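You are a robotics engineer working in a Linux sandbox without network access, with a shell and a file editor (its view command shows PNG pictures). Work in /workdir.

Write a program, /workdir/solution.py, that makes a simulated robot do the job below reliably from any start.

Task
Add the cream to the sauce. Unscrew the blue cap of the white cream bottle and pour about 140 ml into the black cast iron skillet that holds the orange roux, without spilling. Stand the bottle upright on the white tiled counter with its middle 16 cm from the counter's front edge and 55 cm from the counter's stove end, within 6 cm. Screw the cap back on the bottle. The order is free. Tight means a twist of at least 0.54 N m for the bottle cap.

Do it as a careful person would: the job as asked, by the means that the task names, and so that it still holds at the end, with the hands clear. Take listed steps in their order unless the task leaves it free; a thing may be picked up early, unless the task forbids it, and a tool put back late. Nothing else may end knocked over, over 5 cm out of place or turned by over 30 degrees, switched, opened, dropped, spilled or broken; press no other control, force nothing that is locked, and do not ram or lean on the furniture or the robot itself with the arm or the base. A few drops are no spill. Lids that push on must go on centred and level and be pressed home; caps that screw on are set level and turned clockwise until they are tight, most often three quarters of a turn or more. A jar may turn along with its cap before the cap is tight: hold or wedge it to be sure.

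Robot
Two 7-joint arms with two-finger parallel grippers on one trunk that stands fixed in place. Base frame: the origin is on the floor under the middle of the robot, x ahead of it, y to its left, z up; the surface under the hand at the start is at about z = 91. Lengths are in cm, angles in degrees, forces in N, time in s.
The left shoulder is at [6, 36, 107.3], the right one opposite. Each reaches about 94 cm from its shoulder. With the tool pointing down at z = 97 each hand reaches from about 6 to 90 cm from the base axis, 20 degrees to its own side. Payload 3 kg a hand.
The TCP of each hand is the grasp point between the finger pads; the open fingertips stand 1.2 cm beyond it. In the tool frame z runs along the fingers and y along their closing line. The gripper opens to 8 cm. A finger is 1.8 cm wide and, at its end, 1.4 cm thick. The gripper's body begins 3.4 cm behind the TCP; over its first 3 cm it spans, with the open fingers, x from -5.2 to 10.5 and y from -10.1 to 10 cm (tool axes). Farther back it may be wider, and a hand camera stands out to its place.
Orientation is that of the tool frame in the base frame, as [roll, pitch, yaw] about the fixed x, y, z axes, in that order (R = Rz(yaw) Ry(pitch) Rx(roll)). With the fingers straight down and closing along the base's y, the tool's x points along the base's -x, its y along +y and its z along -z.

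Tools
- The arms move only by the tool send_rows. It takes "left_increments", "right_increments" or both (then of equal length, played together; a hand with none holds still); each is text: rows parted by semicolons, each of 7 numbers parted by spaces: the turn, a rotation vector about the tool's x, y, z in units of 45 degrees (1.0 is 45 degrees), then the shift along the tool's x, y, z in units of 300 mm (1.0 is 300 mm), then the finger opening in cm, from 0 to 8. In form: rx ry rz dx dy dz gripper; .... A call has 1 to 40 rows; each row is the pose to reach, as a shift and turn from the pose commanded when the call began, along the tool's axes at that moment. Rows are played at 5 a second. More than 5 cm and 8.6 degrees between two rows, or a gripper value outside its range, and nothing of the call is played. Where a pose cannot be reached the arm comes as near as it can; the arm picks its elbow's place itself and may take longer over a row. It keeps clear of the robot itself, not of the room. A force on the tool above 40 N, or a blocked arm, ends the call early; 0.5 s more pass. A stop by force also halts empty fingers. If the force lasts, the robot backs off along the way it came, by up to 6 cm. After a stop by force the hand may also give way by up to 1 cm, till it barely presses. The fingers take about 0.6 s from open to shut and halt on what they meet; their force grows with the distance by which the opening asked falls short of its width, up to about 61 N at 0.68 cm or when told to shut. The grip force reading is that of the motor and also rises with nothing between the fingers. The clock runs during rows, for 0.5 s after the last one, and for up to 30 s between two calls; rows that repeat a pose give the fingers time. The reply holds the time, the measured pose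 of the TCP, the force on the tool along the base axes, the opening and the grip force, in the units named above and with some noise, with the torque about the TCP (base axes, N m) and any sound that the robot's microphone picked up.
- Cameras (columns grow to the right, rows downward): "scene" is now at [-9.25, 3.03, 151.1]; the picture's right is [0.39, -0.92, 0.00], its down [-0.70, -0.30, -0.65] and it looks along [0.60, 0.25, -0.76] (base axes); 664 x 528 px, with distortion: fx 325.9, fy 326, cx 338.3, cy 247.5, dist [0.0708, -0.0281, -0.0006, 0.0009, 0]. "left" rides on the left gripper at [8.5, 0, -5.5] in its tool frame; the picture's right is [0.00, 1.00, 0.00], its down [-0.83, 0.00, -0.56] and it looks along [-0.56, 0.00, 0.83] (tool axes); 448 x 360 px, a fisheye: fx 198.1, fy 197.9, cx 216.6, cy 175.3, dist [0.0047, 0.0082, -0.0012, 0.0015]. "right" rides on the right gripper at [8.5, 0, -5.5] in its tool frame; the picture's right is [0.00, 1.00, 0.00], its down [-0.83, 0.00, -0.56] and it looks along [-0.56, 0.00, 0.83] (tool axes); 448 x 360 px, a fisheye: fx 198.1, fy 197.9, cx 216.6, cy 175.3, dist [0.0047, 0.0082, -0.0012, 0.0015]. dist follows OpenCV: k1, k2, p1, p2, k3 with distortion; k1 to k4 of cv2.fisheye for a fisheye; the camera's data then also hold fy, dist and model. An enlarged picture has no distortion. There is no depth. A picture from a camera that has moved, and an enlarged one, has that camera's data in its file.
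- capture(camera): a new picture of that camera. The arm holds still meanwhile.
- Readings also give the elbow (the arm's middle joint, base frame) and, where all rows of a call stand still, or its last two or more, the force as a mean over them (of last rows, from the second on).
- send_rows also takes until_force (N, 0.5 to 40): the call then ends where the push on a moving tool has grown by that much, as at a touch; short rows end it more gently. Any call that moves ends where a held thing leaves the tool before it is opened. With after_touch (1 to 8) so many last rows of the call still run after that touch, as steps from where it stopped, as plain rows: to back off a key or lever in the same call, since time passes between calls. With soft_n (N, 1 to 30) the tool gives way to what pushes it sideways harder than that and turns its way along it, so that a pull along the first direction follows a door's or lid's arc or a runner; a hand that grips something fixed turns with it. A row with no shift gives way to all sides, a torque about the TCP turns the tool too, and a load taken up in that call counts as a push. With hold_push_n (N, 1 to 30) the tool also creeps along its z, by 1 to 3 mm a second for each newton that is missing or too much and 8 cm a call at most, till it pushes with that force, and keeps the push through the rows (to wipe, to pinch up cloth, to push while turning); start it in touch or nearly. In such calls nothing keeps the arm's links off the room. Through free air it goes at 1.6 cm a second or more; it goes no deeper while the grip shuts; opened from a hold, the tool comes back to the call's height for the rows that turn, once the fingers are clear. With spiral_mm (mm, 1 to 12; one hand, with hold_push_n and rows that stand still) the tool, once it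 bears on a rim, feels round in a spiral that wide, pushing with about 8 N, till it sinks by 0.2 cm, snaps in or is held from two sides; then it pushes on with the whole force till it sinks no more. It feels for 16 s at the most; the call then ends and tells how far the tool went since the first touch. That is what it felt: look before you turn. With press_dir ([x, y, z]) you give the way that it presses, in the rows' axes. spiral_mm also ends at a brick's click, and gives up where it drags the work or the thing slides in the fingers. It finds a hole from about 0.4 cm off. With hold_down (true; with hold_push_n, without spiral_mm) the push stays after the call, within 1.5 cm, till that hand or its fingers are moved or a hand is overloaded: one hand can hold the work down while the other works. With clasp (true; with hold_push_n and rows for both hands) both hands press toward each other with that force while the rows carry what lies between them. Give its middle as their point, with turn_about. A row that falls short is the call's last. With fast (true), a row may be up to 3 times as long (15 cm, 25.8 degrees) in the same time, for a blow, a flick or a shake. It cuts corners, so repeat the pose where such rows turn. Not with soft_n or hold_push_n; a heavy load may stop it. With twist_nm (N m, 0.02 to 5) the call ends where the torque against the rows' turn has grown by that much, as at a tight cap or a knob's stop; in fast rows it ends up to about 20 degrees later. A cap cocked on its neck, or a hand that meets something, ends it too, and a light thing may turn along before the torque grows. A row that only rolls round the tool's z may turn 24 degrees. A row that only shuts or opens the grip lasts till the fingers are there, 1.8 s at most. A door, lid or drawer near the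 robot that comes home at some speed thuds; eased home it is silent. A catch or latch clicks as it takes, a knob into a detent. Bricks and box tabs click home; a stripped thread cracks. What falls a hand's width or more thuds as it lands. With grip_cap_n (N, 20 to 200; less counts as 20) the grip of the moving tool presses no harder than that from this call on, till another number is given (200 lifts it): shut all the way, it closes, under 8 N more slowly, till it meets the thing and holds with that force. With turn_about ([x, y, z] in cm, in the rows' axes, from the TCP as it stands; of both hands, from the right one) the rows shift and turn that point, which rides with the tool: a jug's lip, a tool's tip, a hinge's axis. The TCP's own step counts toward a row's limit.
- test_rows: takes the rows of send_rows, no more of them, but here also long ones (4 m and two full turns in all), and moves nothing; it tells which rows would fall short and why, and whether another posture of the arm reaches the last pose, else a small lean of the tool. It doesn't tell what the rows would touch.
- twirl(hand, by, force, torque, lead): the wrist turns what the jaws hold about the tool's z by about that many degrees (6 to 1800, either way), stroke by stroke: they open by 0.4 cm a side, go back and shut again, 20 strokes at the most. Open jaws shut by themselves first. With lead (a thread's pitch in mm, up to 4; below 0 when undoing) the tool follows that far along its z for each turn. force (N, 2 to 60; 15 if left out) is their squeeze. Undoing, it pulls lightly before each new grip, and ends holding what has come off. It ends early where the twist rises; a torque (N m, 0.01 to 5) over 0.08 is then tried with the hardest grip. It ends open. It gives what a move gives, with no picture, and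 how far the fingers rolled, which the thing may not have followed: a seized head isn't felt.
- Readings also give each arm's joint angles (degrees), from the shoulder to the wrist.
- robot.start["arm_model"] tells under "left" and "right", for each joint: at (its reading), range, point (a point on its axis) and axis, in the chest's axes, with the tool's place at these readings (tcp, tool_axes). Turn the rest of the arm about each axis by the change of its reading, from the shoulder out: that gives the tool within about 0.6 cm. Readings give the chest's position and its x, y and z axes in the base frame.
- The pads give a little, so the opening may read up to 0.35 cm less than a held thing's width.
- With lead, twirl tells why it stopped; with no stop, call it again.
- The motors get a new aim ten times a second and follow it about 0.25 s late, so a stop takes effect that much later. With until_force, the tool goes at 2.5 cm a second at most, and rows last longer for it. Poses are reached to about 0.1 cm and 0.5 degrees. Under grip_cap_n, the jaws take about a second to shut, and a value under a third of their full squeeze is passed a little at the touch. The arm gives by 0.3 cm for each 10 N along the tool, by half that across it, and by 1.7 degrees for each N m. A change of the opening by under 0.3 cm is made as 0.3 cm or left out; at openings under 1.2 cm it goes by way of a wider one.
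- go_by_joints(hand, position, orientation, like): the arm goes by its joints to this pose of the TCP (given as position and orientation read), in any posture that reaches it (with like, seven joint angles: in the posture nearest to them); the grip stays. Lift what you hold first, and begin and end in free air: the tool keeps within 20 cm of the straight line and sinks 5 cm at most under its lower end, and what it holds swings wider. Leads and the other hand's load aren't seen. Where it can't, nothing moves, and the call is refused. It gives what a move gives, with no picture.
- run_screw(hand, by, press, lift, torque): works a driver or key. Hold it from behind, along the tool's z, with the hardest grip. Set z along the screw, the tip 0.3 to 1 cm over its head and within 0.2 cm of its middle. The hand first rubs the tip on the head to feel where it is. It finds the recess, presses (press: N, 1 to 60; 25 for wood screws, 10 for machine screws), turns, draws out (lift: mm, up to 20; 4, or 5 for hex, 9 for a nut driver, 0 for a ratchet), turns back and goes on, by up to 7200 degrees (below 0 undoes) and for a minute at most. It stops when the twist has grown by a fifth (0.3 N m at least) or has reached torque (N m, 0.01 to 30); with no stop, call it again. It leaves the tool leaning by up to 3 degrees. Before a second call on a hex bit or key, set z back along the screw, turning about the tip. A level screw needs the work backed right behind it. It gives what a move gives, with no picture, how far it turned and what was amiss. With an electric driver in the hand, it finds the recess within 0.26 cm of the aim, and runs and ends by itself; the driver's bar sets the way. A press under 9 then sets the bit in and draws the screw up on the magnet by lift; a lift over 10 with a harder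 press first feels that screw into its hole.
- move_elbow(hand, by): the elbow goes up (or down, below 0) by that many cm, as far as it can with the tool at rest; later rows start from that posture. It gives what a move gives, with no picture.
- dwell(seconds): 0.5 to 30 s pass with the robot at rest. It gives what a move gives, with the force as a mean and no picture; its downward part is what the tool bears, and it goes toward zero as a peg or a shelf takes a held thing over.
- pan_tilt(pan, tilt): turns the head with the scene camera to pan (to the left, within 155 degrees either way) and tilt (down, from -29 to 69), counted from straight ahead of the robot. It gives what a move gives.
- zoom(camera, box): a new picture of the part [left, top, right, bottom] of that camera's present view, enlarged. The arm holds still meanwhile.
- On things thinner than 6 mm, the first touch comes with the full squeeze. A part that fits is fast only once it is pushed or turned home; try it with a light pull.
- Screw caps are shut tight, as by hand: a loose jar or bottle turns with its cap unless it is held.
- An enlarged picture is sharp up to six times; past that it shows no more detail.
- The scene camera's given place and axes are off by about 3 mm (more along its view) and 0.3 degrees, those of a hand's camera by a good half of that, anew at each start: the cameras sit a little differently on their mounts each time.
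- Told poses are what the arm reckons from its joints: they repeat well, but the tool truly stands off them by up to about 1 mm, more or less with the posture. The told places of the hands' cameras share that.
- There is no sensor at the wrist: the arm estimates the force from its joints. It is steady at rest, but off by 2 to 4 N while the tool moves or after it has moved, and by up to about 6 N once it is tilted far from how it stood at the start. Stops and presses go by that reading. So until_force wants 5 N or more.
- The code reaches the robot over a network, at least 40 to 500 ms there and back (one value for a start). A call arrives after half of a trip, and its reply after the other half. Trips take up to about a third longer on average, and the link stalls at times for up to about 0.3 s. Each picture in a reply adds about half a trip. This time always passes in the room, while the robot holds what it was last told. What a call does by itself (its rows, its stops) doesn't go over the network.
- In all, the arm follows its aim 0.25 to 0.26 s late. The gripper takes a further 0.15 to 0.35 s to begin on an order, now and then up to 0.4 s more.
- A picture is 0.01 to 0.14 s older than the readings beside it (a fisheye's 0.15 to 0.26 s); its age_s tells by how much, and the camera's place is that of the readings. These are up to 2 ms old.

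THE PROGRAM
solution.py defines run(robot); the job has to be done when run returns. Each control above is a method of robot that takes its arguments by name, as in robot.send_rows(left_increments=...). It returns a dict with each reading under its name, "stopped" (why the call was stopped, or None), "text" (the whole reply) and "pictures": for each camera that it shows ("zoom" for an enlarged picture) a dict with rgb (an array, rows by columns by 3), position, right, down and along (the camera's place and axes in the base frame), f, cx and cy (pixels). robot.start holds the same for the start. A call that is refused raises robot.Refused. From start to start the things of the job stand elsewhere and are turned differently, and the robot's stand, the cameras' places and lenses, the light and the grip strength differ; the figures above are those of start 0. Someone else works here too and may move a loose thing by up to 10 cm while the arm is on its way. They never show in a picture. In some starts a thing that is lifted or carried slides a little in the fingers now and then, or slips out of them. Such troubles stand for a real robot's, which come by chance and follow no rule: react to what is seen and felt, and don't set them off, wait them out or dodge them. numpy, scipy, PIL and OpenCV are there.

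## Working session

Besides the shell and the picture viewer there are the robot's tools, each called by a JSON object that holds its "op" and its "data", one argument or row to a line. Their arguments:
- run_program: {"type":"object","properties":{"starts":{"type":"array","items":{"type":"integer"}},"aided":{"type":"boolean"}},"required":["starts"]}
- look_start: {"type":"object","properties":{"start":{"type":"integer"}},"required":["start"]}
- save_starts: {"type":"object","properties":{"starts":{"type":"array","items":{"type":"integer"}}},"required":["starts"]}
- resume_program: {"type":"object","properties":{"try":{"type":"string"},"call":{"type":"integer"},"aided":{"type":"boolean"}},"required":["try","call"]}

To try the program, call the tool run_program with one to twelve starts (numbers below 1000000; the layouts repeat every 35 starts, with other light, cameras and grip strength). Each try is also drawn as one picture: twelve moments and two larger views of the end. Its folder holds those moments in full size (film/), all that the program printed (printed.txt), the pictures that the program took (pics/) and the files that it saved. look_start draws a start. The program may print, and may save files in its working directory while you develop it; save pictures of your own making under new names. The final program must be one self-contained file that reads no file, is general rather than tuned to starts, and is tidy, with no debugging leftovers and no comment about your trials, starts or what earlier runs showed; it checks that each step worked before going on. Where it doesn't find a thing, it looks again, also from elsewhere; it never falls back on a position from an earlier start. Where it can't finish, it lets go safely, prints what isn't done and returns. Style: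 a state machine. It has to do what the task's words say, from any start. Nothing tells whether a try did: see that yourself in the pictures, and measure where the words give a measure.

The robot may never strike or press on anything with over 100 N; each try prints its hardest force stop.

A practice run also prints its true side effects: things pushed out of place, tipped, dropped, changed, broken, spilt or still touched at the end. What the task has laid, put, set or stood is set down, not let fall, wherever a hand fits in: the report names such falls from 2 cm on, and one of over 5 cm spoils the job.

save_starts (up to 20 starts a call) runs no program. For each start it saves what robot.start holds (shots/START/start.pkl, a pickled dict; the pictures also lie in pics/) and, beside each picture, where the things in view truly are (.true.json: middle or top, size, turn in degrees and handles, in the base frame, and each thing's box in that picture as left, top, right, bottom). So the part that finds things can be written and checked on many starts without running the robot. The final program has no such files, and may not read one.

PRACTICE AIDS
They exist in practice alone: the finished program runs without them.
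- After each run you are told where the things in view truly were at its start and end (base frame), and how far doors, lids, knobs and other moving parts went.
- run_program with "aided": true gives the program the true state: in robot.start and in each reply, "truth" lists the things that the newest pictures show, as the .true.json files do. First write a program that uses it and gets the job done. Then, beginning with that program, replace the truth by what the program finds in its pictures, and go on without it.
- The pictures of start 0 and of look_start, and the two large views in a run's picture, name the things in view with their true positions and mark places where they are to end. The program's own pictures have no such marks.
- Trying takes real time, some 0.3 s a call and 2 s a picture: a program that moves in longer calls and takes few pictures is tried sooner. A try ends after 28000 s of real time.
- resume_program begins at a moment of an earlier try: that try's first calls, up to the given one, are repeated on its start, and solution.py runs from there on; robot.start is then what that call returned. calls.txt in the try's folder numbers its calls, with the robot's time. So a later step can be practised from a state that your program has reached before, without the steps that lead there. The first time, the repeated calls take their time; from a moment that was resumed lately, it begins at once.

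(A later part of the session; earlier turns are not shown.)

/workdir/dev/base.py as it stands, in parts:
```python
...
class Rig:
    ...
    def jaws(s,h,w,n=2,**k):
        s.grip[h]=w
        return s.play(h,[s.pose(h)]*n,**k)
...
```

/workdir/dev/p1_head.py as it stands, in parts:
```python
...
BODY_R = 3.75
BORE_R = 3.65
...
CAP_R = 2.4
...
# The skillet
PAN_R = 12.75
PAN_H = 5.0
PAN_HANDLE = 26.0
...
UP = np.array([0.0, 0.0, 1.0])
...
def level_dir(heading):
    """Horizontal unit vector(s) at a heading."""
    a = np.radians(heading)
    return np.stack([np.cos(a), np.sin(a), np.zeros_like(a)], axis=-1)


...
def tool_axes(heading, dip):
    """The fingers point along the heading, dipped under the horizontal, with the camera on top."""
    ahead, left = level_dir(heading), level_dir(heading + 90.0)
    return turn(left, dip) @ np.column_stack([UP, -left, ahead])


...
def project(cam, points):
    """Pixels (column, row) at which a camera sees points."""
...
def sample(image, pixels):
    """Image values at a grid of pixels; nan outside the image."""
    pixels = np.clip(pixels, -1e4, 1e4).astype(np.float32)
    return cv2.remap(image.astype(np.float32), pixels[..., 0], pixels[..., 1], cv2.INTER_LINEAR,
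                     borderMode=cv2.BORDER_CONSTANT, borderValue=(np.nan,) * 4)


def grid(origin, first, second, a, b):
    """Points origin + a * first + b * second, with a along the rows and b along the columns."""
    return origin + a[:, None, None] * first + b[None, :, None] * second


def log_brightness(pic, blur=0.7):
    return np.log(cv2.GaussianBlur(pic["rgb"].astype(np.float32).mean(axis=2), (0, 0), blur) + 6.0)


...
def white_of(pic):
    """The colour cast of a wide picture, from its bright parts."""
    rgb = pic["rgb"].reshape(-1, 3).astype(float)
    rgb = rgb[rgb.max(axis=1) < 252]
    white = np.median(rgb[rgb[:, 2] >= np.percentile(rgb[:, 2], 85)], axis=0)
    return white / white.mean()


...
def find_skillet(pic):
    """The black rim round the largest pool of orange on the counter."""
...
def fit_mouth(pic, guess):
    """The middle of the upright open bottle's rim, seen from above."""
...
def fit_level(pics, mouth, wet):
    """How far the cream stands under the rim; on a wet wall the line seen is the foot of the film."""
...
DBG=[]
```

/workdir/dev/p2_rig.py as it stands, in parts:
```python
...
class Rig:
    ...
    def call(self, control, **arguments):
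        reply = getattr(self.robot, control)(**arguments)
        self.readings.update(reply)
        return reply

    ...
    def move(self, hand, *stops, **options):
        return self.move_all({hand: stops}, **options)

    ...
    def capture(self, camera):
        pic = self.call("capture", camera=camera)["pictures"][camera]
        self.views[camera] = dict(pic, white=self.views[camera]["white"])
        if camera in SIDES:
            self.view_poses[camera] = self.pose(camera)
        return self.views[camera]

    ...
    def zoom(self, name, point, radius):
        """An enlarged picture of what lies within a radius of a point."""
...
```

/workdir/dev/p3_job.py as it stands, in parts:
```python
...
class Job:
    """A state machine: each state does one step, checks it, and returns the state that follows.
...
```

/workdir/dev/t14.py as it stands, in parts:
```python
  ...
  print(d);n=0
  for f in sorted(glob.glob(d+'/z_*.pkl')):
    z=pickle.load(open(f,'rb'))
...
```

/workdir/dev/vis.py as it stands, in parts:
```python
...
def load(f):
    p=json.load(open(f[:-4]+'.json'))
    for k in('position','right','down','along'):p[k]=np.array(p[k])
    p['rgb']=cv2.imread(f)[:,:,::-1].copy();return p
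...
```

```bash
cd /workdir && awk '/STATE uncap/{p=1} p' runs/016_start9/log.txt | grep -v "truth cast" | sed 's/array//g; s/np.float64//g; s/ el \[.*//' | cut -c1-230
```

```text
STATE uncap 04:28:38 t 56.2 {'cap': ([ 32.7 , -10.55, 108.67]), 'mouth_in_hand': ([11.61,  0.04,  0.45]), 'brim': 0.6}
  #24 send_rows t=60.1 wall=5 {}
       left [32.8, -10.22, 112.88] z [ 0. -0. -1.] F [-1.3, -1.3, 1.5] T [0.24, -0.18, 0.1] w 6.0 0.0 q [ 36  -5  23 115   2  69  68]
  #25 send_rows t=62.4 wall=5 {}
       left [32.78, -10.21, 109.04] z [ 0. -0. -1.] F [-0.9, 0.1, 2.1] T [0.09, -0.02, 0.03] w 6.0 0.1 q [ 36  -3  23 119   1  64  69]
  #26 twirl t=96.9 wall=52 {'hand': 'left', 'by': -900, 'force': 30, 'torque': 2.5, 'lead': -3.0}
       left [32.73, -10.33, 109.92] z [ 0.    0.01 -1.  ] F [-0.5, -0.5, 0.3] T [0.24, -0.04, -0.23] w 4.74 27.1 q [ 32  -4  28 118   2  65  99]
       right [32.85, -10.68, 97.54] z [-0.18  0.98  0.  ] F [2.3, 0.9, 1.1] T [0.34, -0.06, 0.22] w 7.16 55.3 q [ 24  -2 -15 162  89  90  20]
       !! ['fingers rolled: -390.0', 'strokes: 3', 'stopped: it has come off its thread and is still held']
  #27 send_rows t=100.0 wall=6 {'until_force': 12, 'grip_cap_n': 30}
       left [32.7, -10.31, 113.47] z [-0.  0. -1.] F [1.6, -1.7, 1.2] T [0.37, 0.3, -0.08] w 4.74 29.9 q [ 31  -5  28 114   3  70  98]
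  #28 send_rows t=102.3 wall=4 {}
       left [32.77, -10.27, 113.38] z [ 0. -0. -1.] F [-3.2, -0.7, 0.7] T [0.22, -0.33, -0.08] w 4.74 29.7 q [ 32  -5  27 115   2  70  68]
STATE gauge 04:29:51 t 102.3 {'cap': ([ 32.7 , -10.55, 108.67]), 'mouth_in_hand': ([11.6 , -0.06,  0.37]), 'brim': 0.6}
  #29 send_rows t=104.2 wall=6 {}
       left [38.67, -9.32, 113.75] z [ 0. -0. -1.] F [-2.4, 0.3, 1.6] T [0.03, -0.32, -0.12] w 4.74 29.4 q [ 30   0  24 109   0  71  64]
  #30 zoom t=None wall=3 {'camera': 'left', 'box': [145, 48, 288, 162]}
       truth crema bottle [32.8, -10.1, 100.1] yaw -126.0 tilt 0
       truth bottle cap [38.8, -9.3, 113.3] yaw -130.0 tilt 0
     fit_mouth -> [ 32.69 -10.15 109.22] []
  #31 send_rows t=106.9 wall=4 {}
       left [41.12, -8.71, 108.51] z [-0.  0. -1.] F [-2.5, 1.7, 4.0] T [-0.15, -0.34, -0.01] w 4.74 29.5 q [ 29   3  23 112  -2  65  63]
  #32 zoom t=None wall=3 {'camera': 'left', 'box': [61, 0, 372, 249]}
       truth crema bottle [32.8, -10.1, 100.1] yaw -126.0 tilt 0
       truth bottle cap [41.2, -8.7, 108.1] yaw -130.0 tilt 1
     fit_level -> 9.89001638165566 [(([0.  , 0.05, 9.89]), 138, 163)]
  #33 zoom t=None wall=2 {'camera': 'left', 'box': [123, 181, 308, 329]}
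       truth crema bottle [32.8, -10.1, 100.1] yaw -126.0 tilt 0
       truth bottle cap [41.2, -8.7, 108.1] yaw -130.0 tilt 1
     fit_cap -> (([ 41.15,  -8.65, 108.09]), ([ 0.02, -0.01,  1.  ])) [81]
STATE proceed 04:30:10 t 106.9 {'cap': ([ 32.7 , -10.55, 108.67]), 'mouth_in_hand': ([11.6 , -0.06,  0.37]), 'mouth_error': ([-0.03,  0.16,  0.08]), 'cap_in_hand': (([-0.04,  0.05,  0.42]), ([-0.02, -0.01, -1.  ])), 'full': 333.76
STATE pour 04:30:10 t 106.9 {'cap': ([ 32.7 , -10.55, 108.67]), 'mouth_in_hand': ([11.6 , -0.06,  0.37]), 'mouth_error': ([-0.03,  0.16,  0.08]), 'cap_in_hand': (([-0.04,  0.05,  0.42]), ([-0.02, -0.01, -1.  ])), 'full': 333.76, '
  #34 send_rows t=112.0 wall=9 {}
       left [37.82, 36.03, 118.99] z [-0. -0. -1.] F [-2.0, -0.1, 1.8] T [0.07, -0.2, -0.06] w 4.74 29.5 q [ 13 -45 -10 140  -7  84  17]
  #35 send_rows t=114.3 wall=4 {}
       right [32.86, -10.68, 105.47] z [-0.18  0.98 -0.  ] F [3.5, 1.0, -4.2] T [0.4, -0.24, 0.24] w 7.16 55.7 q [ 23 -19 -14 165  87  86  34]
  #36 send_rows t=117.0 wall=7 {}
       right [41.52, 4.58, 105.47] z [ 0.17  0.99 -0.  ] F [2.8, 0.8, -2.6] T [0.2, -0.34, 0.32] w 7.16 55.8 q [ 36  -5   1 148 130  65  27]
  #37 pan_tilt t=118.4 wall=2 {'pan': 21.329461515279547, 'tilt': 52.0}
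  #38 capture t=None wall=3 {'camera': 'scene'}
       truth crema bottle [41.7, 5.1, 107.7] yaw -145.0 tilt 1
       truth bottle cap [37.9, 36.1, 118.6] yaw -129.0 tilt 0
     fit_skillet -> (([26.25, 10.25, 96.  ]), (188.0)) [0.6499999761581421]
  #39 send_rows t=125.6 wall=30 {}
       right [41.62, 4.49, 103.89] z [ 0.17  0.99 -0.  ] F [2.5, 1.3, -3.4] T [0.34, -0.41, 0.19] w 7.16 56.0 q [ 33  -2   3 148 131  66 -63]
  #40 zoom t=None wall=18 {'camera': 'scene', 'box': [282, 145, 504, 321]}
       truth crema bottle [39.6, 5.4, 104.0] yaw -102.0 tilt 89
       truth bottle cap [37.9, 36.1, 118.6] yaw -129.0 tilt 0
  #41 dwell t=132.1 wall=92 {'seconds': 5}
STATE stand 04:32:55 t 132.1 {'cap': ([ 32.7 , -10.55, 108.67]), 'mouth_in_hand': ([11.6 , -0.06,  0.37]), 'mouth_error': ([-0.03,  0.16,  0.08]), 'cap_in_hand': (([-0.04,  0.05,  0.42]), ([-0.02, -0.01, -1.  ])), 'full': 333.76, 
  #42 send_rows t=137.8 wall=29 {}
       right [33.23, -10.52, 105.54] z [-0.17  0.99 -0.  ] F [3.0, 2.0, -2.1] T [0.41, -0.15, 0.3] w 7.16 54.8 q [ 24 -19 -14 164  88  86  35]
  #43 send_rows t=139.9 wall=7 {}
       right [33.25, -10.48, 100.04] z [-0.17  0.99 -0.  ] F [3.3, 1.4, -0.7] T [0.21, -0.15, 0.32] w 7.16 55.2 q [ 24  -8 -15 163  89  88  24]
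  #44 send_rows t=142.8 wall=7 {'until_force': 8}
       right [33.26, -10.52, 97.89] z [-0.17  0.99 -0.  ] F [2.8, 0.7, -2.3] T [0.31, -0.19, 0.25] w 7.16 55.0 q [ 24  -3 -14 162  89  89  21]
       !! ["stopped in row 10 (right hand): the force on the tool changed by as much as was asked; the commanded pose now lies on the row's line, as far along as the tool got"]
STATE gauge 04:33:38 t 142.8 {'cap': ([ 32.7 , -10.55, 108.67]), 'mouth_in_hand': ([11.25, -0.05,  0.37]), 'mouth_error': ([-0.03,  0.16,  0.08]), 'cap_in_hand': (([-0.04,  0.05,  0.42]), ([-0.02, -0.01, -1.  ])), 'full': 333.76, 
  #45 send_rows t=146.5 wall=9 {}
       left [39.08, -9.12, 113.65] z [-0.  0. -1.] F [-2.9, 0.9, 3.1] T [0.06, -0.28, -0.04] w 4.74 29.4 q [ 26   0  28 109   0  71  64]
  #46 zoom t=None wall=5 {'camera': 'left', 'box': [145, 48, 288, 163]}
       truth crema bottle [33.2, -10.0, 100.1] yaw -126.0 tilt 1
       truth bottle cap [39.2, -9.1, 113.3] yaw -129.0 tilt 0
     fit_mouth -> [ 33.11  -9.78 109.19] []
  #47 send_rows t=149.1 wall=5 {}
       left [41.52, -8.22, 108.55] z [-0.  0. -1.] F [-2.5, -0.3, 2.4] T [0.17, -0.2, -0.07] w 4.74 29.7 q [ 25   3  27 113  -2  64  62]
  #48 zoom t=None wall=3 {'camera': 'left', 'box': [60, 0, 366, 245]}
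       truth crema bottle [33.2, -10.0, 100.1] yaw -126.0 tilt 1
       truth bottle cap [41.6, -8.2, 108.2] yaw -129.0 tilt 0
     fit_level -> 13.610315060277292 [(([ 0.06, -0.21, 13.61]), 128, 183)]
STATE proceed 04:33:59 t 149.1 {'cap': ([ 32.7 , -10.55, 108.67]), 'mouth_in_hand': ([11.28, -0.02,  0.59]), 'mouth_error': ([-0.03,  0.16,  0.08]), 'cap_in_hand': (([-0.04,  0.05,  0.42]), ([-0.02, -0.01, -1.  ])), 'full': 333.76
STATE recap 04:33:59 t 149.1 {'cap': ([ 32.7 , -10.55, 108.67]), 'mouth_in_hand': ([11.28, -0.02,  0.59]), 'mouth_error': ([-0.03,  0.16,  0.08]), 'cap_in_hand': (([-0.04,  0.05,  0.42]), ([-0.02, -0.01, -1.  ])), 'full': 333.76, 
  #49 zoom t=None wall=3 {'camera': 'left', 'box': [123, 181, 308, 329]}
       truth crema bottle [33.2, -10.0, 100.1] yaw -126.0 tilt 1
       truth bottle cap [41.6, -8.2, 108.2] yaw -129.0 tilt 0
     fit_cap -> (([ 41.55,  -8.19, 108.15]), ([ 0.02, -0.01,  1.  ])) [80]
  #50 send_rows t=152.3 wall=5 {}
       left [39.04, -8.93, 113.72] z [-0. -0. -1.] F [-2.7, 0.5, 1.0] T [0.25, -0.37, 0.11] w 4.74 29.4 q [ 26  -1  28 109   0  71  63]
  #51 zoom t=None wall=3 {'camera': 'left', 'box': [144, 49, 287, 163]}
       truth crema bottle [33.2, -10.0, 100.1] yaw -126.0 tilt 1
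       truth bottle cap [39.1, -8.9, 113.3] yaw -130.0 tilt 0
     fit_mouth -> [ 33.09  -9.77 109.21] []
  #52 send_rows t=155.5 wall=6 {}
       left [33.15, -9.94, 111.31] z [-0. -0. -1.] F [-2.4, 0.5, 2.9] T [-0.03, -0.18, 0.07] w 4.74 29.8 q [ 28  -5  30 117   3  67  67]
  #53 send_rows t=158.1 wall=7 {'until_force': 6}
       left [33.16, -9.98, 110.25] z [-0. -0. -1.] F [-1.3, 0.1, 2.6] T [-0.02, -0.02, 0.15] w 4.74 29.3 q [ 28  -4  30 118   2  66  68]
       !! ["stopped in row 9 (left hand): the force on the tool changed by as much as was asked; the commanded pose now lies on the row's line, as far along as the tool got"]
  #54 send_rows t=162.7 wall=13 {'hold_push_n': 6, 'spiral_mm': 4}
       left [33.17, -9.79, 109.44] z [ 0.   -0.01 -1.  ] F [-4.5, 2.1, 3.9] T [-0.17, -0.45, 0.08] w 4.72 29.5 q [ 28  -4  30 120   3  64  68]
       !! ['the left tool went since the first touch: [0.02, 0.14, -0.82]', 'stopped in row 3 (left hand): it sank and bears again, or is held from two sides; the commanded pose is now the measured one']
STATE recover 04:34:36 t 162.7 {'cap': ([ 32.7 , -10.55, 108.67]), 'mouth_in_hand': ([11.28, -0.03,  0.58]), 'mouth_error': ([-0.03,  0.16,  0.08]), 'cap_in_hand': (([-0.04,  0.05,  0.42]), ([-0.02, -0.01, -1.  ])), 'full': 333.76
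STATE recap 04:34:36 t 162.7 {'cap': ([ 32.7 , -10.55, 108.67]), 'mouth_in_hand': ([11.28, -0.03,  0.58]), 'mouth_error': ([-0.03,  0.16,  0.08]), 'cap_in_hand': (([-0.04,  0.05,  0.42]), ([-0.02, -0.01, -1.  ])), 'full': 333.76, 
  #55 zoom t=None wall=3 {'camera': 'left', 'box': [123, 181, 308, 329]}
       truth crema bottle [33.2, -9.9, 100.1] yaw -125.0 tilt 1
       truth bottle cap [33.2, -9.8, 109.0] yaw -129.0 tilt 1
     fit_cap -> (([ 33.17,  -9.77, 109.02]), ([0.03, 0.01, 1.  ])) [78]
  #56 send_rows t=165.2 wall=7 {}
       left [39.1, -8.85, 113.62] z [-0. -0. -1.] F [-2.6, 0.6, 2.2] T [-0.11, -0.26, -0.06] w 4.72 29.7 q [ 26  -1  28 110   0  71  63]
  #57 zoom t=None wall=5 {'camera': 'left', 'box': [145, 48, 289, 163]}
       truth crema bottle [33.3, -9.9, 100.3] yaw -125.0 tilt 4
       truth bottle cap [39.2, -8.8, 113.2] yaw -129.0 tilt 4
     fit_mouth -> [ 33.84  -9.66 109.32] []
  #58 send_rows t=168.3 wall=7 {}
       left [33.9, -9.76, 111.37] z [-0.  0. -1.] F [-1.0, 0.4, 2.4] T [-0.04, -0.21, -0.09] w 4.72 28.4 q [ 28  -4  30 116   2  68  67]
  #59 send_rows t=171.3 wall=6 {'until_force': 6}
       left [33.85, -9.79, 109.6] z [-0. -0. -1.] F [-1.5, 0.4, 5.6] T [0.03, 0.09, 0.11] w 4.72 28.2 q [ 28  -4  30 118   2  64  67]
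       !! ["stopped in row 11 (left hand): the force on the tool changed by as much as was asked; the commanded pose now lies on the row's line, as far along as the tool got"]
  #60 twirl t=210.8 wall=83 {'hand': 'left', 'by': 720, 'force': 18, 'torque': 0.9, 'lead': 3.0}
       left [33.59, -10.12, 109.24] z [-0. -0. -1.] F [-3.2, -0.3, 3.0] T [0.11, -0.34, 0.01] w 7.16 0.0 q [ 29  -3  30 118   2  64  25]
       right [33.24, -10.54, 97.78] z [-0.17  0.99 -0.  ] F [3.9, 0.6, -2.8] T [0.44, -0.14, 0.36] w 7.16 54.9 q [ 24  -2 -14 162  89  89  21]
       !! ['fingers rolled: 278.0', 'strokes: 5', 'stopped: the twist at the wrist rose to the torque asked for']
  #61 send_rows t=212.7 wall=4 {}
       left [33.59, -10.12, 109.24] z [-0. -0. -1.] F [-3.1, -0.3, 3.0] T [0.1, -0.34, 0.0] w 5.96 0.0 q [ 29  -3  30 118   2  64  25]
  #62 send_rows t=215.8 wall=5 {}
       left [33.52, -10.13, 112.74] z [ 0.  0. -1.] F [-0.8, 0.8, 0.9] T [-0.06, -0.11, -0.07] w 5.96 0.1 q [ 27  -4  31 115   2  69  68]
STATE withdraw 04:36:35 t 215.8 {'cap': ([ 32.7 , -10.55, 108.67]), 'mouth_in_hand': ([11.3 ,  0.68,  0.5 ]), 'mouth_error': ([-0.03,  0.16,  0.08]), 'cap_in_hand': (([-0.04,  0.05,  0.42]), ([-0.02, -0.01, -1.  ])), 'full': 333.7
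  #63 send_rows t=219.7 wall=7 {}
       left [38.12, 36.05, 118.91] z [ 0.   -0.01 -1.  ] F [-0.2, -0.7, 2.0] T [0.17, -0.13, 0.03] w 5.96 0.0 q [ 13 -44  -9 140  -6  84  17]
  #64 send_rows t=221.3 wall=3 {}
       right [33.24, -10.54, 97.79] z [-0.17  0.99 -0.  ] F [3.7, 0.9, -1.7] T [0.52, -0.1, 0.3] w 8.0 0.2 q [ 24  -2 -14 162  89  89  21]
  #65 send_rows t=224.2 wall=3 {}
       right [34.62, -18.41, 97.8] z [-0.17  0.99 -0.  ] F [2.3, 2.5, 0.2] T [0.41, -0.16, 0.24] w 8.0 0.1 q [ 16  -1 -22 160  75  95  21]
STATE verify 04:36:48 t 224.2 {'cap': ([ 33.88,  -9.88, 108.67]), 'mouth_in_hand': ([11.3 ,  0.68,  0.5 ]), 'mouth_error': ([-0.03,  0.16,  0.08]), 'cap_in_hand': (([-0.04,  0.05,  0.42]), ([-0.02, -0.01, -1.  ])), 'full': 333.76,
  #66 send_rows t=226.5 wall=4 {}
       right [36.44, -24.67, 110.68] z [-0.17  0.99 -0.  ] F [2.7, 1.2, -1.8] T [0.47, -0.14, 0.2] w 8.0 0.0 q [  8 -21 -26 156  64 101  43]
  #67 zoom t=None wall=4 {'camera': 'right', 'box': [169, 111, 265, 189]}
       truth crema bottle [33.2, -10.0, 100.0] yaw -125.0 tilt 0
       truth bottle cap [33.2, -10.0, 108.7] yaw -33.0 tilt 0
     fit_cap -> (([ 33.25, -10.51, 108.8 ]), ([-0.  ,  0.02,  1.  ])) [83]
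```

View /workdir/runs/016_start9/film.png

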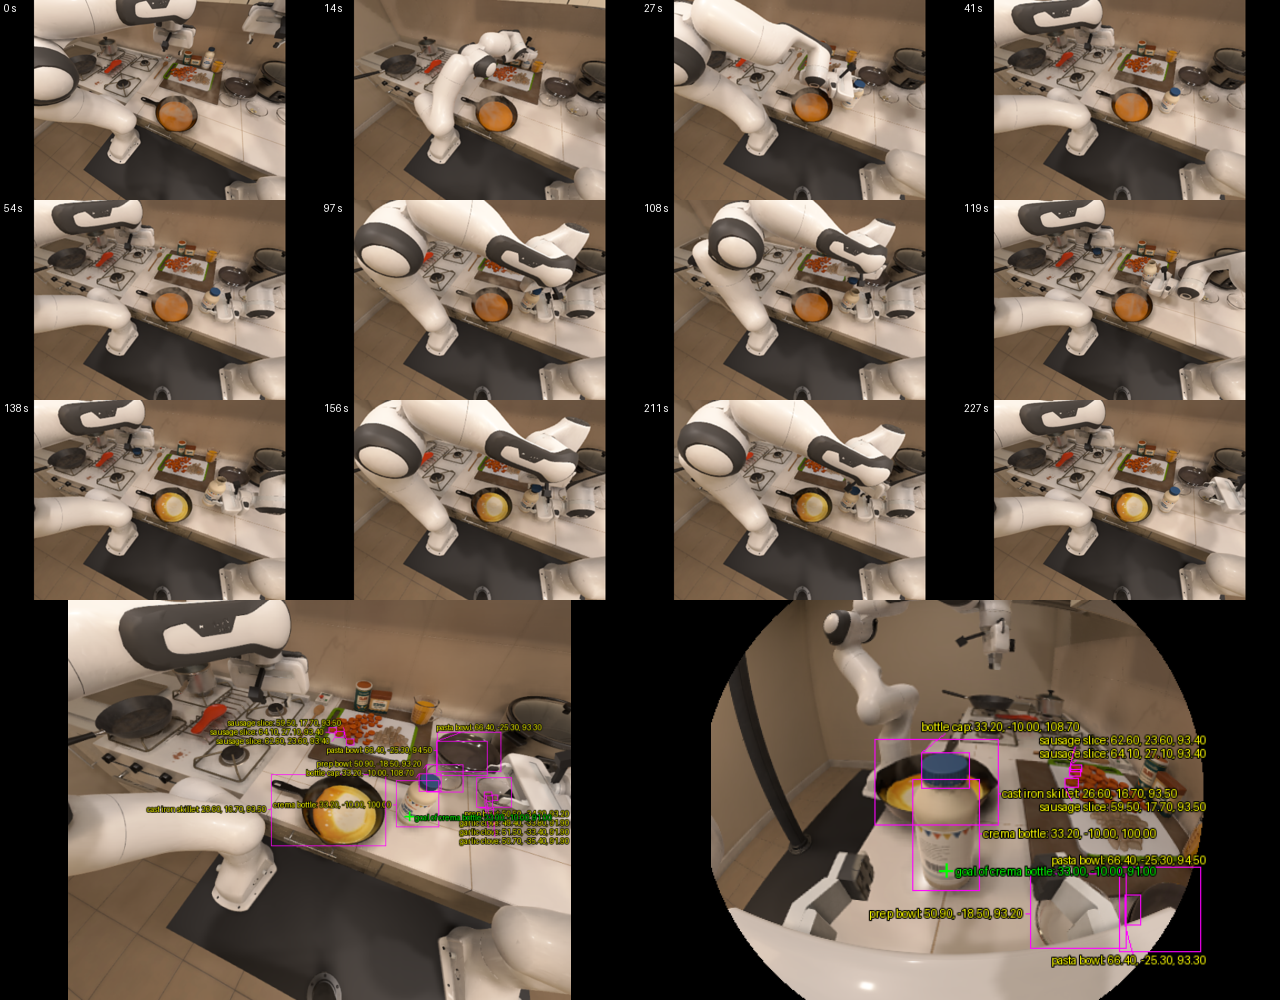

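```bash
cd /workdir && cat > dev/zs.py <<'E'
import sys,glob,pickle,cv2,numpy as np
# zs.py out cols width who runs...
out,cols,w,who=sys.argv[1],int(sys.argv[2]),int(sys.argv[3]),sys.argv[4]
ims=[]
for d in sys.argv[5:]:
    for f in sorted(glob.glob(d+'/z_*.pkl')):
        z=pickle.load(open(f,'rb'))
        if who in '/'.join(z['who']):
            im=z['pic']['rgb'][...,::-1];h=int(w*.8);s=min(w/im.shape[1],h/im.shape[0]);im=cv2.resize(im,None,fx=s,fy=s,interpolation=cv2.INTER_AREA)[:h,:w]
            c=np.zeros((h,w,3),np.uint8);c[:im.shape[0],:im.shape[1]]=im;cv2.putText(c,d.split('start')[-1]+' '+f[-7:-4],(3,14),0,.45,(0,255,0),1);ims.append(c)
while len(ims)%cols: ims.append(ims[0]*0)
cv2.imwrite(out,np.vstack([np.hstack(ims[i:i+cols]) for i in range(0,len(ims),cols)]))
E
python3 dev/zs.py /tmp/m.png 3 520 _c3 runs/016*; for s in 3 8; do echo == $s; awk '/STATE uncap/{p=1} p' runs/016_start$s/log.txt | grep -A1 "twirl\|fit_\|spiral\|until_force': 6" | grep -v "^--\|STATE\|send_rows.*{}\|zoom" | sed 's/array//g; s/np.float64//g; s/ F \[.*//' | cut -c1-150; done
```

```text
== 3
  #26 twirl t=92.7 wall=52 {'hand': 'left', 'by': -900, 'force': 30, 'torque': 2.5, 'lead': -3.0}
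       left [33.61, -10.54, 109.8] z [ 0.   -0.01 -1.  ]
     fit_mouth -> [ 33.7  -10.74 109.44] []
     fit_level -> 9.867565364477919 [(([-0.03,  0.07,  9.87]), 112, 164)]
     fit_cap -> (([ 42.2 ,  -9.42, 108.7 ]), ([ 0.03, -0.  ,  1.  ])) [78]
     fit_skillet -> (([28.75, 22.5 , 96.  ]), (280.0)) [0.44999998807907104]
     fit_mouth -> [ 33.41 -10.49 109.42] []
     fit_level -> 13.285750541301597 [(([ 0.1 ,  0.07, 13.29]), 140, 184)]
     fit_cap -> (([ 41.87,  -9.1 , 108.73]), ([ 0.04, -0.01,  1.  ])) [80]
     fit_mouth -> [ 33.44 -10.49 109.41] []
  #53 send_rows t=151.8 wall=7 {'until_force': 6}
       left [33.43, -10.36, 110.2] z [ 0. -0. -1.]
  #54 send_rows t=157.4 wall=14 {'hold_push_n': 6, 'spiral_mm': 4}
       left [33.28, -10.48, 109.38] z [ 0.01  0.   -1.  ]
     fit_cap -> (([ 33.36, -10.62, 109.24]), ([ 0.02, -0.01,  1.  ])) [80]
     fit_mouth -> [ 33.82 -10.5  109.56] []
  #59 send_rows t=165.2 wall=7 {'until_force': 6}
       left [33.73, -10.35, 109.46] z [-0. -0. -1.]
  #60 twirl t=204.2 wall=75 {'hand': 'left', 'by': 720, 'force': 18, 'torque': 0.9, 'lead': 3.0}
       left [33.57, -10.3, 109.26] z [ 0.01 -0.   -1.  ]
     fit_cap -> (([ 33.39, -10.37, 108.63]), ([0.02, 0.01, 1.  ])) [89]
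== 8
  #25 twirl t=89.9 wall=46 {'hand': 'left', 'by': -900, 'force': 30, 'torque': 2.5, 'lead': -3.0}
       left [38.08, -15.11, 109.87] z [-0.    0.01 -1.  ]
     fit_mouth -> [ 38.01 -15.1  109.53] []
     fit_level -> 9.270029904345083 [(([ 0.01, -0.06,  9.27]), 96, 137)]
     fit_cap -> (([ 46.23, -13.61, 109.01]), ([-0.03, -0.05,  1.  ])) [64]
     fit_skillet -> (([31.  ,  7.75, 96.  ]), (88.0)) [0.5600000023841858]
     fit_mouth -> [ 38.17 -14.99 109.5 ] []
     fit_level -> 12.575468656889445 [(([-0.04, -0.17, 12.58]), 123, 148)]
     fit_cap -> (([ 46.34, -13.47, 108.96]), ([-0.03, -0.05,  1.  ])) [65]
     fit_mouth -> [ 38.18 -15.01 109.49] []
  #52 send_rows t=149.1 wall=9 {'until_force': 6}
       left [38.24, -15.04, 109.36] z [ 0.   -0.01 -1.  ]
  #53 twirl t=177.6 wall=69 {'hand': 'left', 'by': 720, 'force': 18, 'torque': 0.9, 'lead': 3.0}
       left [38.27, -15.11, 109.08] z [-0.   -0.01 -1.  ]
     fit_cap -> (([ 38.14, -15.07, 108.83]), ([0.  , 0.01, 1.  ])) [89]
```

View /tmp/m.png

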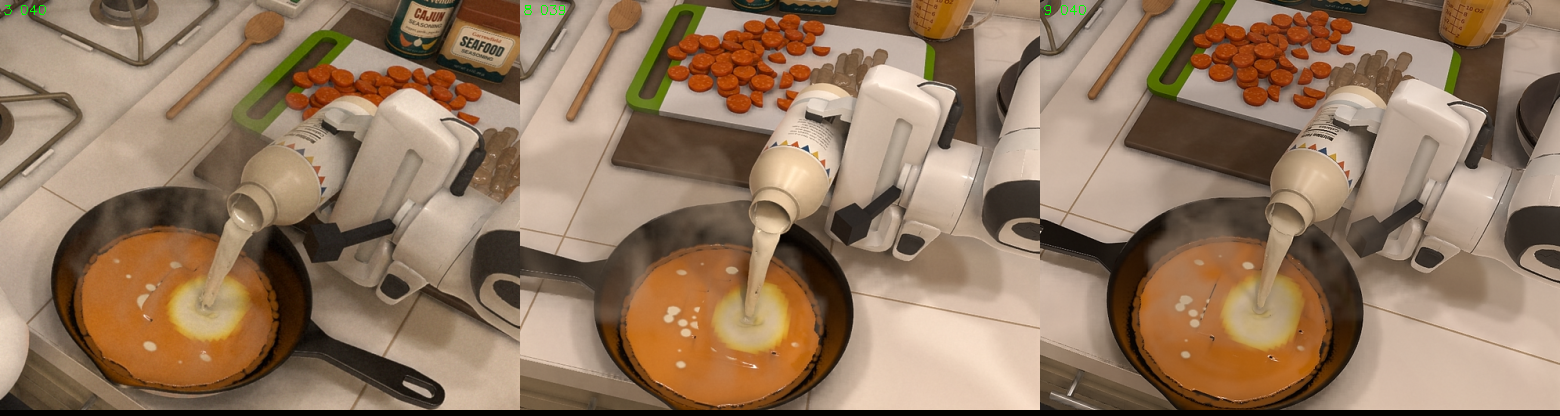

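```bash
cd /workdir/dev && cat > t16.py <<'E'
import p1_head as H
from p1_head import *
import pickle,json,time
np.set_printoptions(precision=2,suppress=True,linewidth=200)
P=[]
for s in range(35):
    p=pickle.load(open(f'../shots/{s}/start.pkl','rb'))['pictures']['scene'];p['white']=white_of(p)
    T={t['name']:t for t in json.load(open(f'../shots/{s}/pics/000_scene.true.json'))['things']}['cast iron skillet'];P.append((p,T))
print(T)
for h,r in [(5,12.75),(4.5,12.75),(4.5,13),(4,13),(5,13)]:
    H.PAN_H,H.PAN_R=h,r;E=[]
    for p,T in P:
        f=find_skillet(p);E.append(np.r_[(f[0]-T['centre']+6.5*level_dir(T['yaw']))[:2],DBG[-1]])
    print(h,r,np.mean(E,0),np.std(E,0),np.min(E,0),np.max(E,0))
E
python3 t16.py; cat > t17.py <<'E'
from p1_head import *
import pickle,glob,sys
np.set_printoptions(precision=2,suppress=True,linewidth=200)
ims=[]
for d in sys.argv[1:]:
    Z=[pickle.load(open(f,'rb')) for f in sorted(glob.glob(d+'/z_*.pkl'))]
    for a,b in zip(Z,Z[1:]):
        if b['who']==('look_into_bottle','gauge') and a['who'][1]=='look_at_mouth':
            m=b['point'];pic=b['pic']
            D=np.arange(7,17,.04)
            wall = m + BORE_R * level_dir(np.arange(10, 370, .75))[None] - D[:, None, None] * UP
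            view = sample(log_brightness(pic, 0.5), project(pic, wall))
            ims.append(np.clip((np.nan_to_num(view)-np.nanmedian(view))*150+128,0,255))
            print(d[-8:],[(fit_level(q,m,w) or 0).__round__(2).__float__() for w in (0,1) for q in ([pic],[a['pic']],[pic,a['pic']])])
cv2.imwrite('/tmp/m.png',np.hstack([np.vstack(ims[i:i+2]) for i in range(0,len(ims)-1,2)]).astype(np.uint8))
E
python3 t17.py ../runs/016*; grep -h "tilt [6-9][0-9]" ../runs/016*/log.txt; grep -ho "'tilt': [0-9.]*" ../runs/016*/log.txt | uniq
```

```text
{'name': 'cast iron skillet', 'centre': [36.5, 18.4, 93.5], 'size': [38.6, 25.4, 5.0], 'yaw': 90.0, 'tilt': 0, 'foot_top_z': [91.0, 96.0], 'handles': [[36.5, 31.5, 95.1]], 'box': [201, 258, 380, 365]}
5 12.75 [-0.47  0.12  0.55] [0.35 0.33 0.07] [-1.27 -0.6   0.46] [0.25 0.63 0.72]
4.5 12.75 [-0.2  0.2  0.5] [0.36 0.35 0.07] [-1.02 -0.6   0.37] [0.5  0.85 0.69]
4.5 13 [-0.01  0.22  0.57] [0.37 0.34 0.07] [-0.77 -0.4   0.43] [0.75 0.85 0.7 ]
4 13 [0.3  0.28 0.55] [0.36 0.33 0.07] [-0.52 -0.4   0.46] [1.   0.85 0.71]
5 13 [-0.3   0.16  0.54] [0.36 0.33 0.08] [-1.02 -0.6   0.36] [0.29 0.63 0.7 ]
6_start3 [9.83, 0.0, 9.87, 9.43, 0.0, 9.47]
6_start3 [14.07, 14.08, 13.75, 13.55, 13.43, 13.29]
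6_start8 [9.23, 0.0, 9.27, 8.84, 0.0, 8.88]
6_start8 [13.25, 0.0, 13.03, 12.75, 0.0, 12.58]
6_start9 [9.88, 0.0, 9.89, 9.48, 0.0, 9.49]
6_start9 [14.47, 14.47, 14.09, 13.94, 13.8, 13.61]
       truth crema bottle [41.6, 17.7, 103.9] yaw -101.0 tilt 89
       truth crema bottle [43.6, 2.9, 103.9] yaw -96.0 tilt 87
       truth crema bottle [39.6, 5.4, 104.0] yaw -102.0 tilt 89
'tilt': 52.0
'tilt': 88.54
'tilt': 52.0
'tilt': 87.26
'tilt': 52.0
'tilt': 88.59
```

View /tmp/m.png

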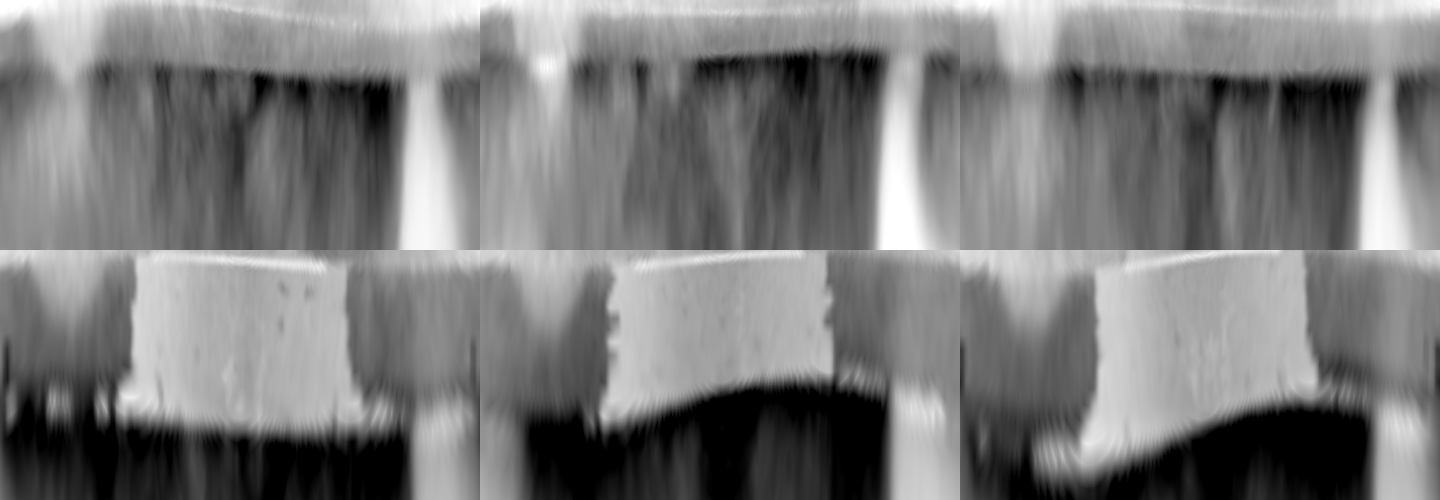

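```bash
cd /workdir/dev && sed -i 's/^PAN_R = 12.75/PAN_R = 13.0/; s/^PAN_H = 5.0/PAN_H = 4.5/' p1_head.py && cat > resume.py <<'E'

def resumed(robot, **loads):
    class R2:
        def __getattr__(s,n): return getattr(robot,n)
    r=R2(); st=dict(robot.start); st.update(robot.dwell(seconds=.5)); st['pictures']={c:robot.capture(camera=c)['pictures'][c] for c in('scene','left','right')}; r.start=st
    j=Job(r);g=j.rig;g.loads=loads
    for h in loads: g.jaws[h]=0.
    return j,g
E
cat > x2.py <<'E'
def run(robot):
    j,g=resumed(robot,left=CAP_R,right=BODY_R)
    m=np.array([33.11,-9.78,109.19])
    def v(h,off,dip):
        A=tool_axes(190.,dip);g.move('left',(m+h*UP+off*level_dir(190.)-A@[8.5,0,-5.5],A));g.zoom('left',m,3.)
    for k in range(6):
        v(4.8,0,90.);v(7,-2.5,72.)
        if k: g.call('dwell',seconds=4*k)
E
cat p1_head.py p2_rig.py p3_job.py p9_dev.py resume.py x2.py > ../solution.py; sed -n 44,49p ../runs/016_start9/calls.txt | cut -c1-100
```

```text
44 142.8 s send_rows
45 146.5 s send_rows
46 146.9 s zoom
47 149.1 s send_rows
48 149.5 s zoom
49 150.2 s zoom
```

{"op": "resume_program", "data": {
  "try": "016_start9",
  "call": 47,
  "aided": true
}}

```text
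start 9: the program ran to its end; ended at 248 s after 33 calls; force stops 0; side effects: crema is still touched; crema/cap is still touched; picture: runs/017_start9/film.png
truly, at the start (base frame, cm): crema bottle middle [87.6, 2.1, 101.2], turned -86.0 degrees; cast iron skillet middle [26.8, 16.5, 93.5], turned 89.0 degrees; front counter top [30.0, -37.0, 91.0], turned -90.0 degrees; sausage slice middle [59.5, 17.7, 93.5], turned -23.0 degrees; sausage slice middle [62.9, 19.9, 94.1], turned -156.0 degrees; sausage half slice middle [61.1, 15.6, 93.4], turned 100.0 degrees; sausage slice middle [62.2, 19.5, 93.4], turned 44.0 degrees; sausage slice middle [62.6, 23.6, 93.4], turned 111.0 degrees; sausage slice middle [64.8, 21.2, 94.7], turned -47.0 degrees; sausage half slice middle [60.6, 11.2, 93.5], turned -178.0 degrees; sausage slice middle [63.8, 15.3, 94.1], turned 3.0 degrees; sausage slice middle [65.2, 18.1, 94.2], turned -64.0 degrees; sausage slice middle [64.1, 27.1, 93.4], turned -173.0 degrees; sausage slice middle [66.5, 24.2, 94.1], turned 70.0 degrees; sausage half slice middle [62.7, 10.4, 93.5], turned 178.0 degrees; sausage slice middle [67.7, 18.9, 94.9], turned -114.0 degrees
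truly, at the end (base frame, cm): crema bottle middle [33.2, -10.0, 100.1], turned -126.0 degrees; cast iron skillet middle [26.6, 16.7, 93.5], turned 89.0 degrees; front counter top [30.0, -37.0, 91.0], turned -90.0 degrees; bottle cap middle [41.8, -8.2, 107.9], turned -119.0 degrees; prep bowl middle [50.9, -18.5, 93.2], turned -90.0 degrees; shrimp piece middle [63.1, -3.1, 93.6], turned -61.0 degrees; shrimp piece middle [62.4, -0.8, 93.5], turned -102.0 degrees; shrimp piece middle [63.6, -0.7, 94.5], turned -121.0 degrees; shrimp piece middle [63.3, 1.1, 93.6], turned 176.0 degrees; shrimp piece middle [62.8, 2.8, 93.5], turned 176.0 degrees; shrimp piece middle [62.0, 4.5, 93.6], turned 179.0 degrees; shrimp piece middle [64.6, 1.8, 94.4], turned -173.0 degrees; garlic clove middle [49.4, -33.8, 91.9], turned -120.0 degrees; shrimp piece middle [64.1, 3.8, 94.4], turned -86.0 degrees; prep bowl middle [50.5, -34.2, 93.2], turned -60.0 degrees; shrimp piece middle [63.4, 6.1, 93.6], turned 179.0 degrees
truly, parts that move: cooker dial turns from 0 (shut) to 120 (open) degrees: 0 at the start, 0 to 0 on the way, 0 at the end
```

```bash
cd /workdir/dev && grep -o "#[0-9]* send_rows t=[0-9.]*" ../runs/017_start9/log.txt | tr '\n' ' '; cat > t18.py <<'E'
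from p1_head import *
import pickle,glob,sys
np.set_printoptions(precision=2,suppress=True,linewidth=200)
ims=[]
Z=[pickle.load(open(f,'rb')) for f in sorted(glob.glob(sys.argv[1]+'/z_*.pkl'))]
for a,b in zip(Z[::2],Z[1::2]):
    m=a['point'];print(fit_mouth(a['pic'],m),fit_mouth(b['pic'],m))
    for pic in a['pic'],b['pic']:
        D=np.arange(10,17,.04)
        wall = m + BORE_R * level_dir(np.arange(10, 370, .75))[None] - D[:, None, None] * UP
        view = sample(log_brightness(pic, 0.5), project(pic, wall))
        ims.append(np.clip((np.nan_to_num(view)-np.nanmedian(view))*120+100,0,255))
    for w in 0,1:
        DBG.clear();[fit_level(q,m,w) for q in ([a['pic']],[a['pic'],b['pic']])];print('   ',w,DBG)
cv2.imwrite('/tmp/m.png',np.hstack([np.vstack(ims[i:i+4]) for i in range(0,len(ims)-1,4)]).astype(np.uint8))
E
python3 t18.py ../runs/017_start9
```

```text
#1 send_rows t=154.0 #3 send_rows t=156.7 #5 send_rows t=159.4 #7 send_rows t=162.0 #10 send_rows t=169.5 #12 send_rows t=172.2 #15 send_rows t=183.7 #17 send_rows t=186.3 #20 send_rows t=201.9 #22 send_rows t=204.5 #25 send_rows t=224.0 #27 send_rows t=226.7 [ 33.06  -9.78 109.15] [ 33.12  -9.78 109.21]
    0 [(array([-0.05, -0.23, 14.48]), 112, 130), (array([-0.05, -0.23, 14.46]), 112, 208)]
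    1 [(array([-0.05, -0.22, 13.95]), 112, 130), (array([-0.05, -0.22, 13.93]), 113, 208)]
[ 33.07  -9.78 109.14] [ 33.1   -9.8  109.19]
    0 [(array([-0.  , -0.22, 13.9 ]), 73, 131), (array([-0.02, -0.22, 13.83]), 98, 209)]
    1 [(array([-0.  , -0.21, 13.39]), 73, 131), (array([-0.01, -0.22, 13.35]), 120, 209)]
[ 33.09  -9.81 109.2 ] [ 33.11  -9.77 109.2 ]
    0 [(array([ 0.02, -0.23, 13.84]), 78, 126), (array([ 0.01, -0.2 , 13.69]), 96, 202)]
    1 [(array([ 0.02, -0.23, 13.33]), 78, 126), (array([ 0.02, -0.2 , 13.24]), 106, 202)]
[ 33.07  -9.8  109.16] [ 33.13  -9.8  109.2 ]
    0 [(array([-0.01, -0.24, 13.91]), 77, 131), (array([-0.01, -0.23, 13.82]), 112, 205)]
    1 [(array([-0.01, -0.24, 13.4 ]), 77, 131), (array([-0.  , -0.23, 13.36]), 117, 205)]
[ 33.09  -9.79 109.17] [ 33.09  -9.78 109.2 ]
    0 [(array([ 0.02, -0.23, 13.86]), 76, 110), (array([ 0.02, -0.2 , 13.72]), 81, 188)]
    1 [(array([ 0.03, -0.22, 13.35]), 76, 110), (array([ 0.02, -0.2 , 13.25]), 91, 188)]
[ 33.08  -9.79 109.15] [ 33.08  -9.77 109.2 ]
    0 [(array([ 0.01, -0.23, 13.92]), 80, 139), (array([ 0.  , -0.2 , 13.76]), 76, 217)]
    1 [(array([ 0.01, -0.22, 13.41]), 80, 139), (array([ 0.  , -0.2 , 13.28]), 87, 217)]
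```

View /tmp/m.png

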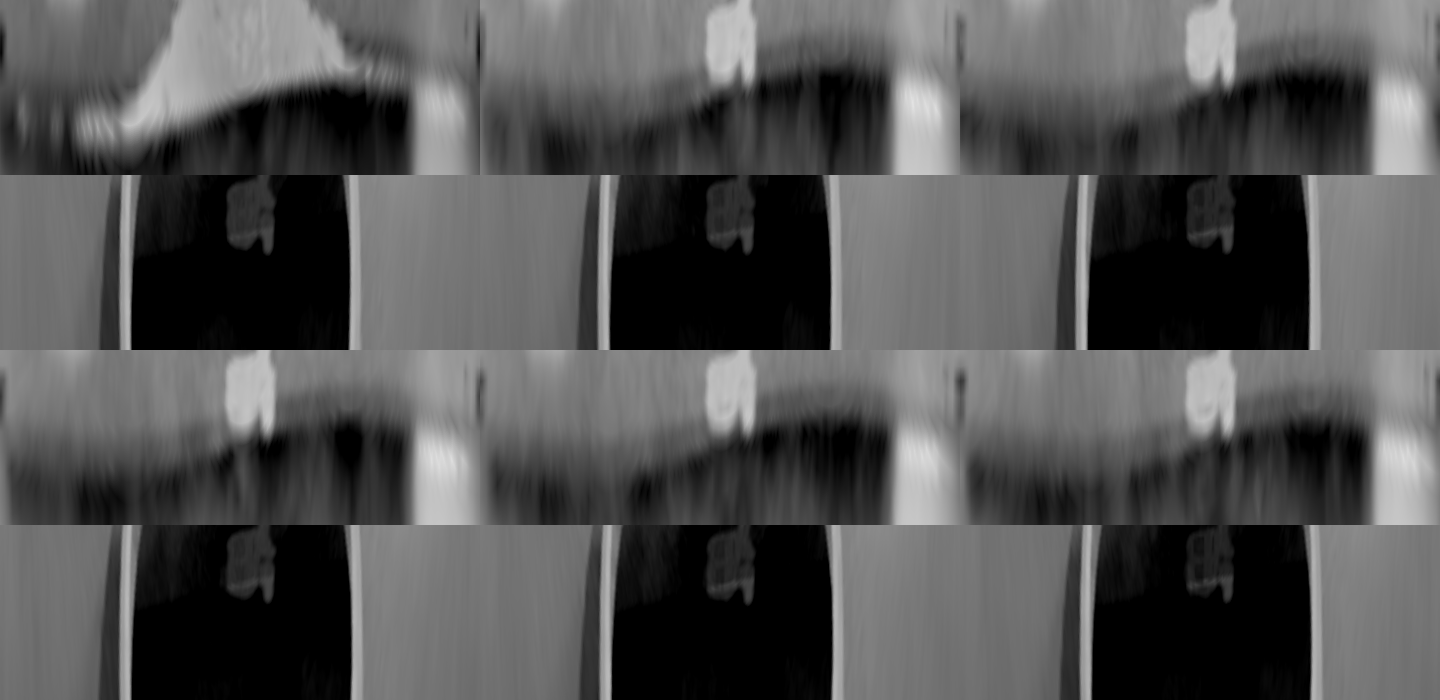

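```bash
cd /workdir/dev && cat > t19.py <<'E'
from p1_head import *
import pickle,glob,sys
Z=[pickle.load(open(f,'rb')) for f in ['../runs/016_start9/z_032.pkl','../runs/016_start9/z_048.pkl','../runs/016_start9/z_046.pkl']+sorted(glob.glob('../runs/017_start9/z_*.pkl'))[1:4]]
ims=[]
for z in Z:
    pic=z['pic'];m=z['point'];a=np.arange(-2.1,2.1,.008)
    v=sample(log_brightness(pic,.6),project(pic,grid(m-1*UP,level_dir(10.),level_dir(100.),a,a)))
    c=v[150:-150,150:-150];lo,hi=np.nanpercentile(c,1),np.nanpercentile(c,99)+.25
    ims.append(np.clip((np.nan_to_num(v)-lo)/(hi-lo)*255,0,255))
cv2.imwrite('/tmp/m.png',np.vstack([np.hstack(ims[:3]),np.hstack(ims[3:])]).astype(np.uint8))
E
python3 t19.py
```

```text
(no output)
```

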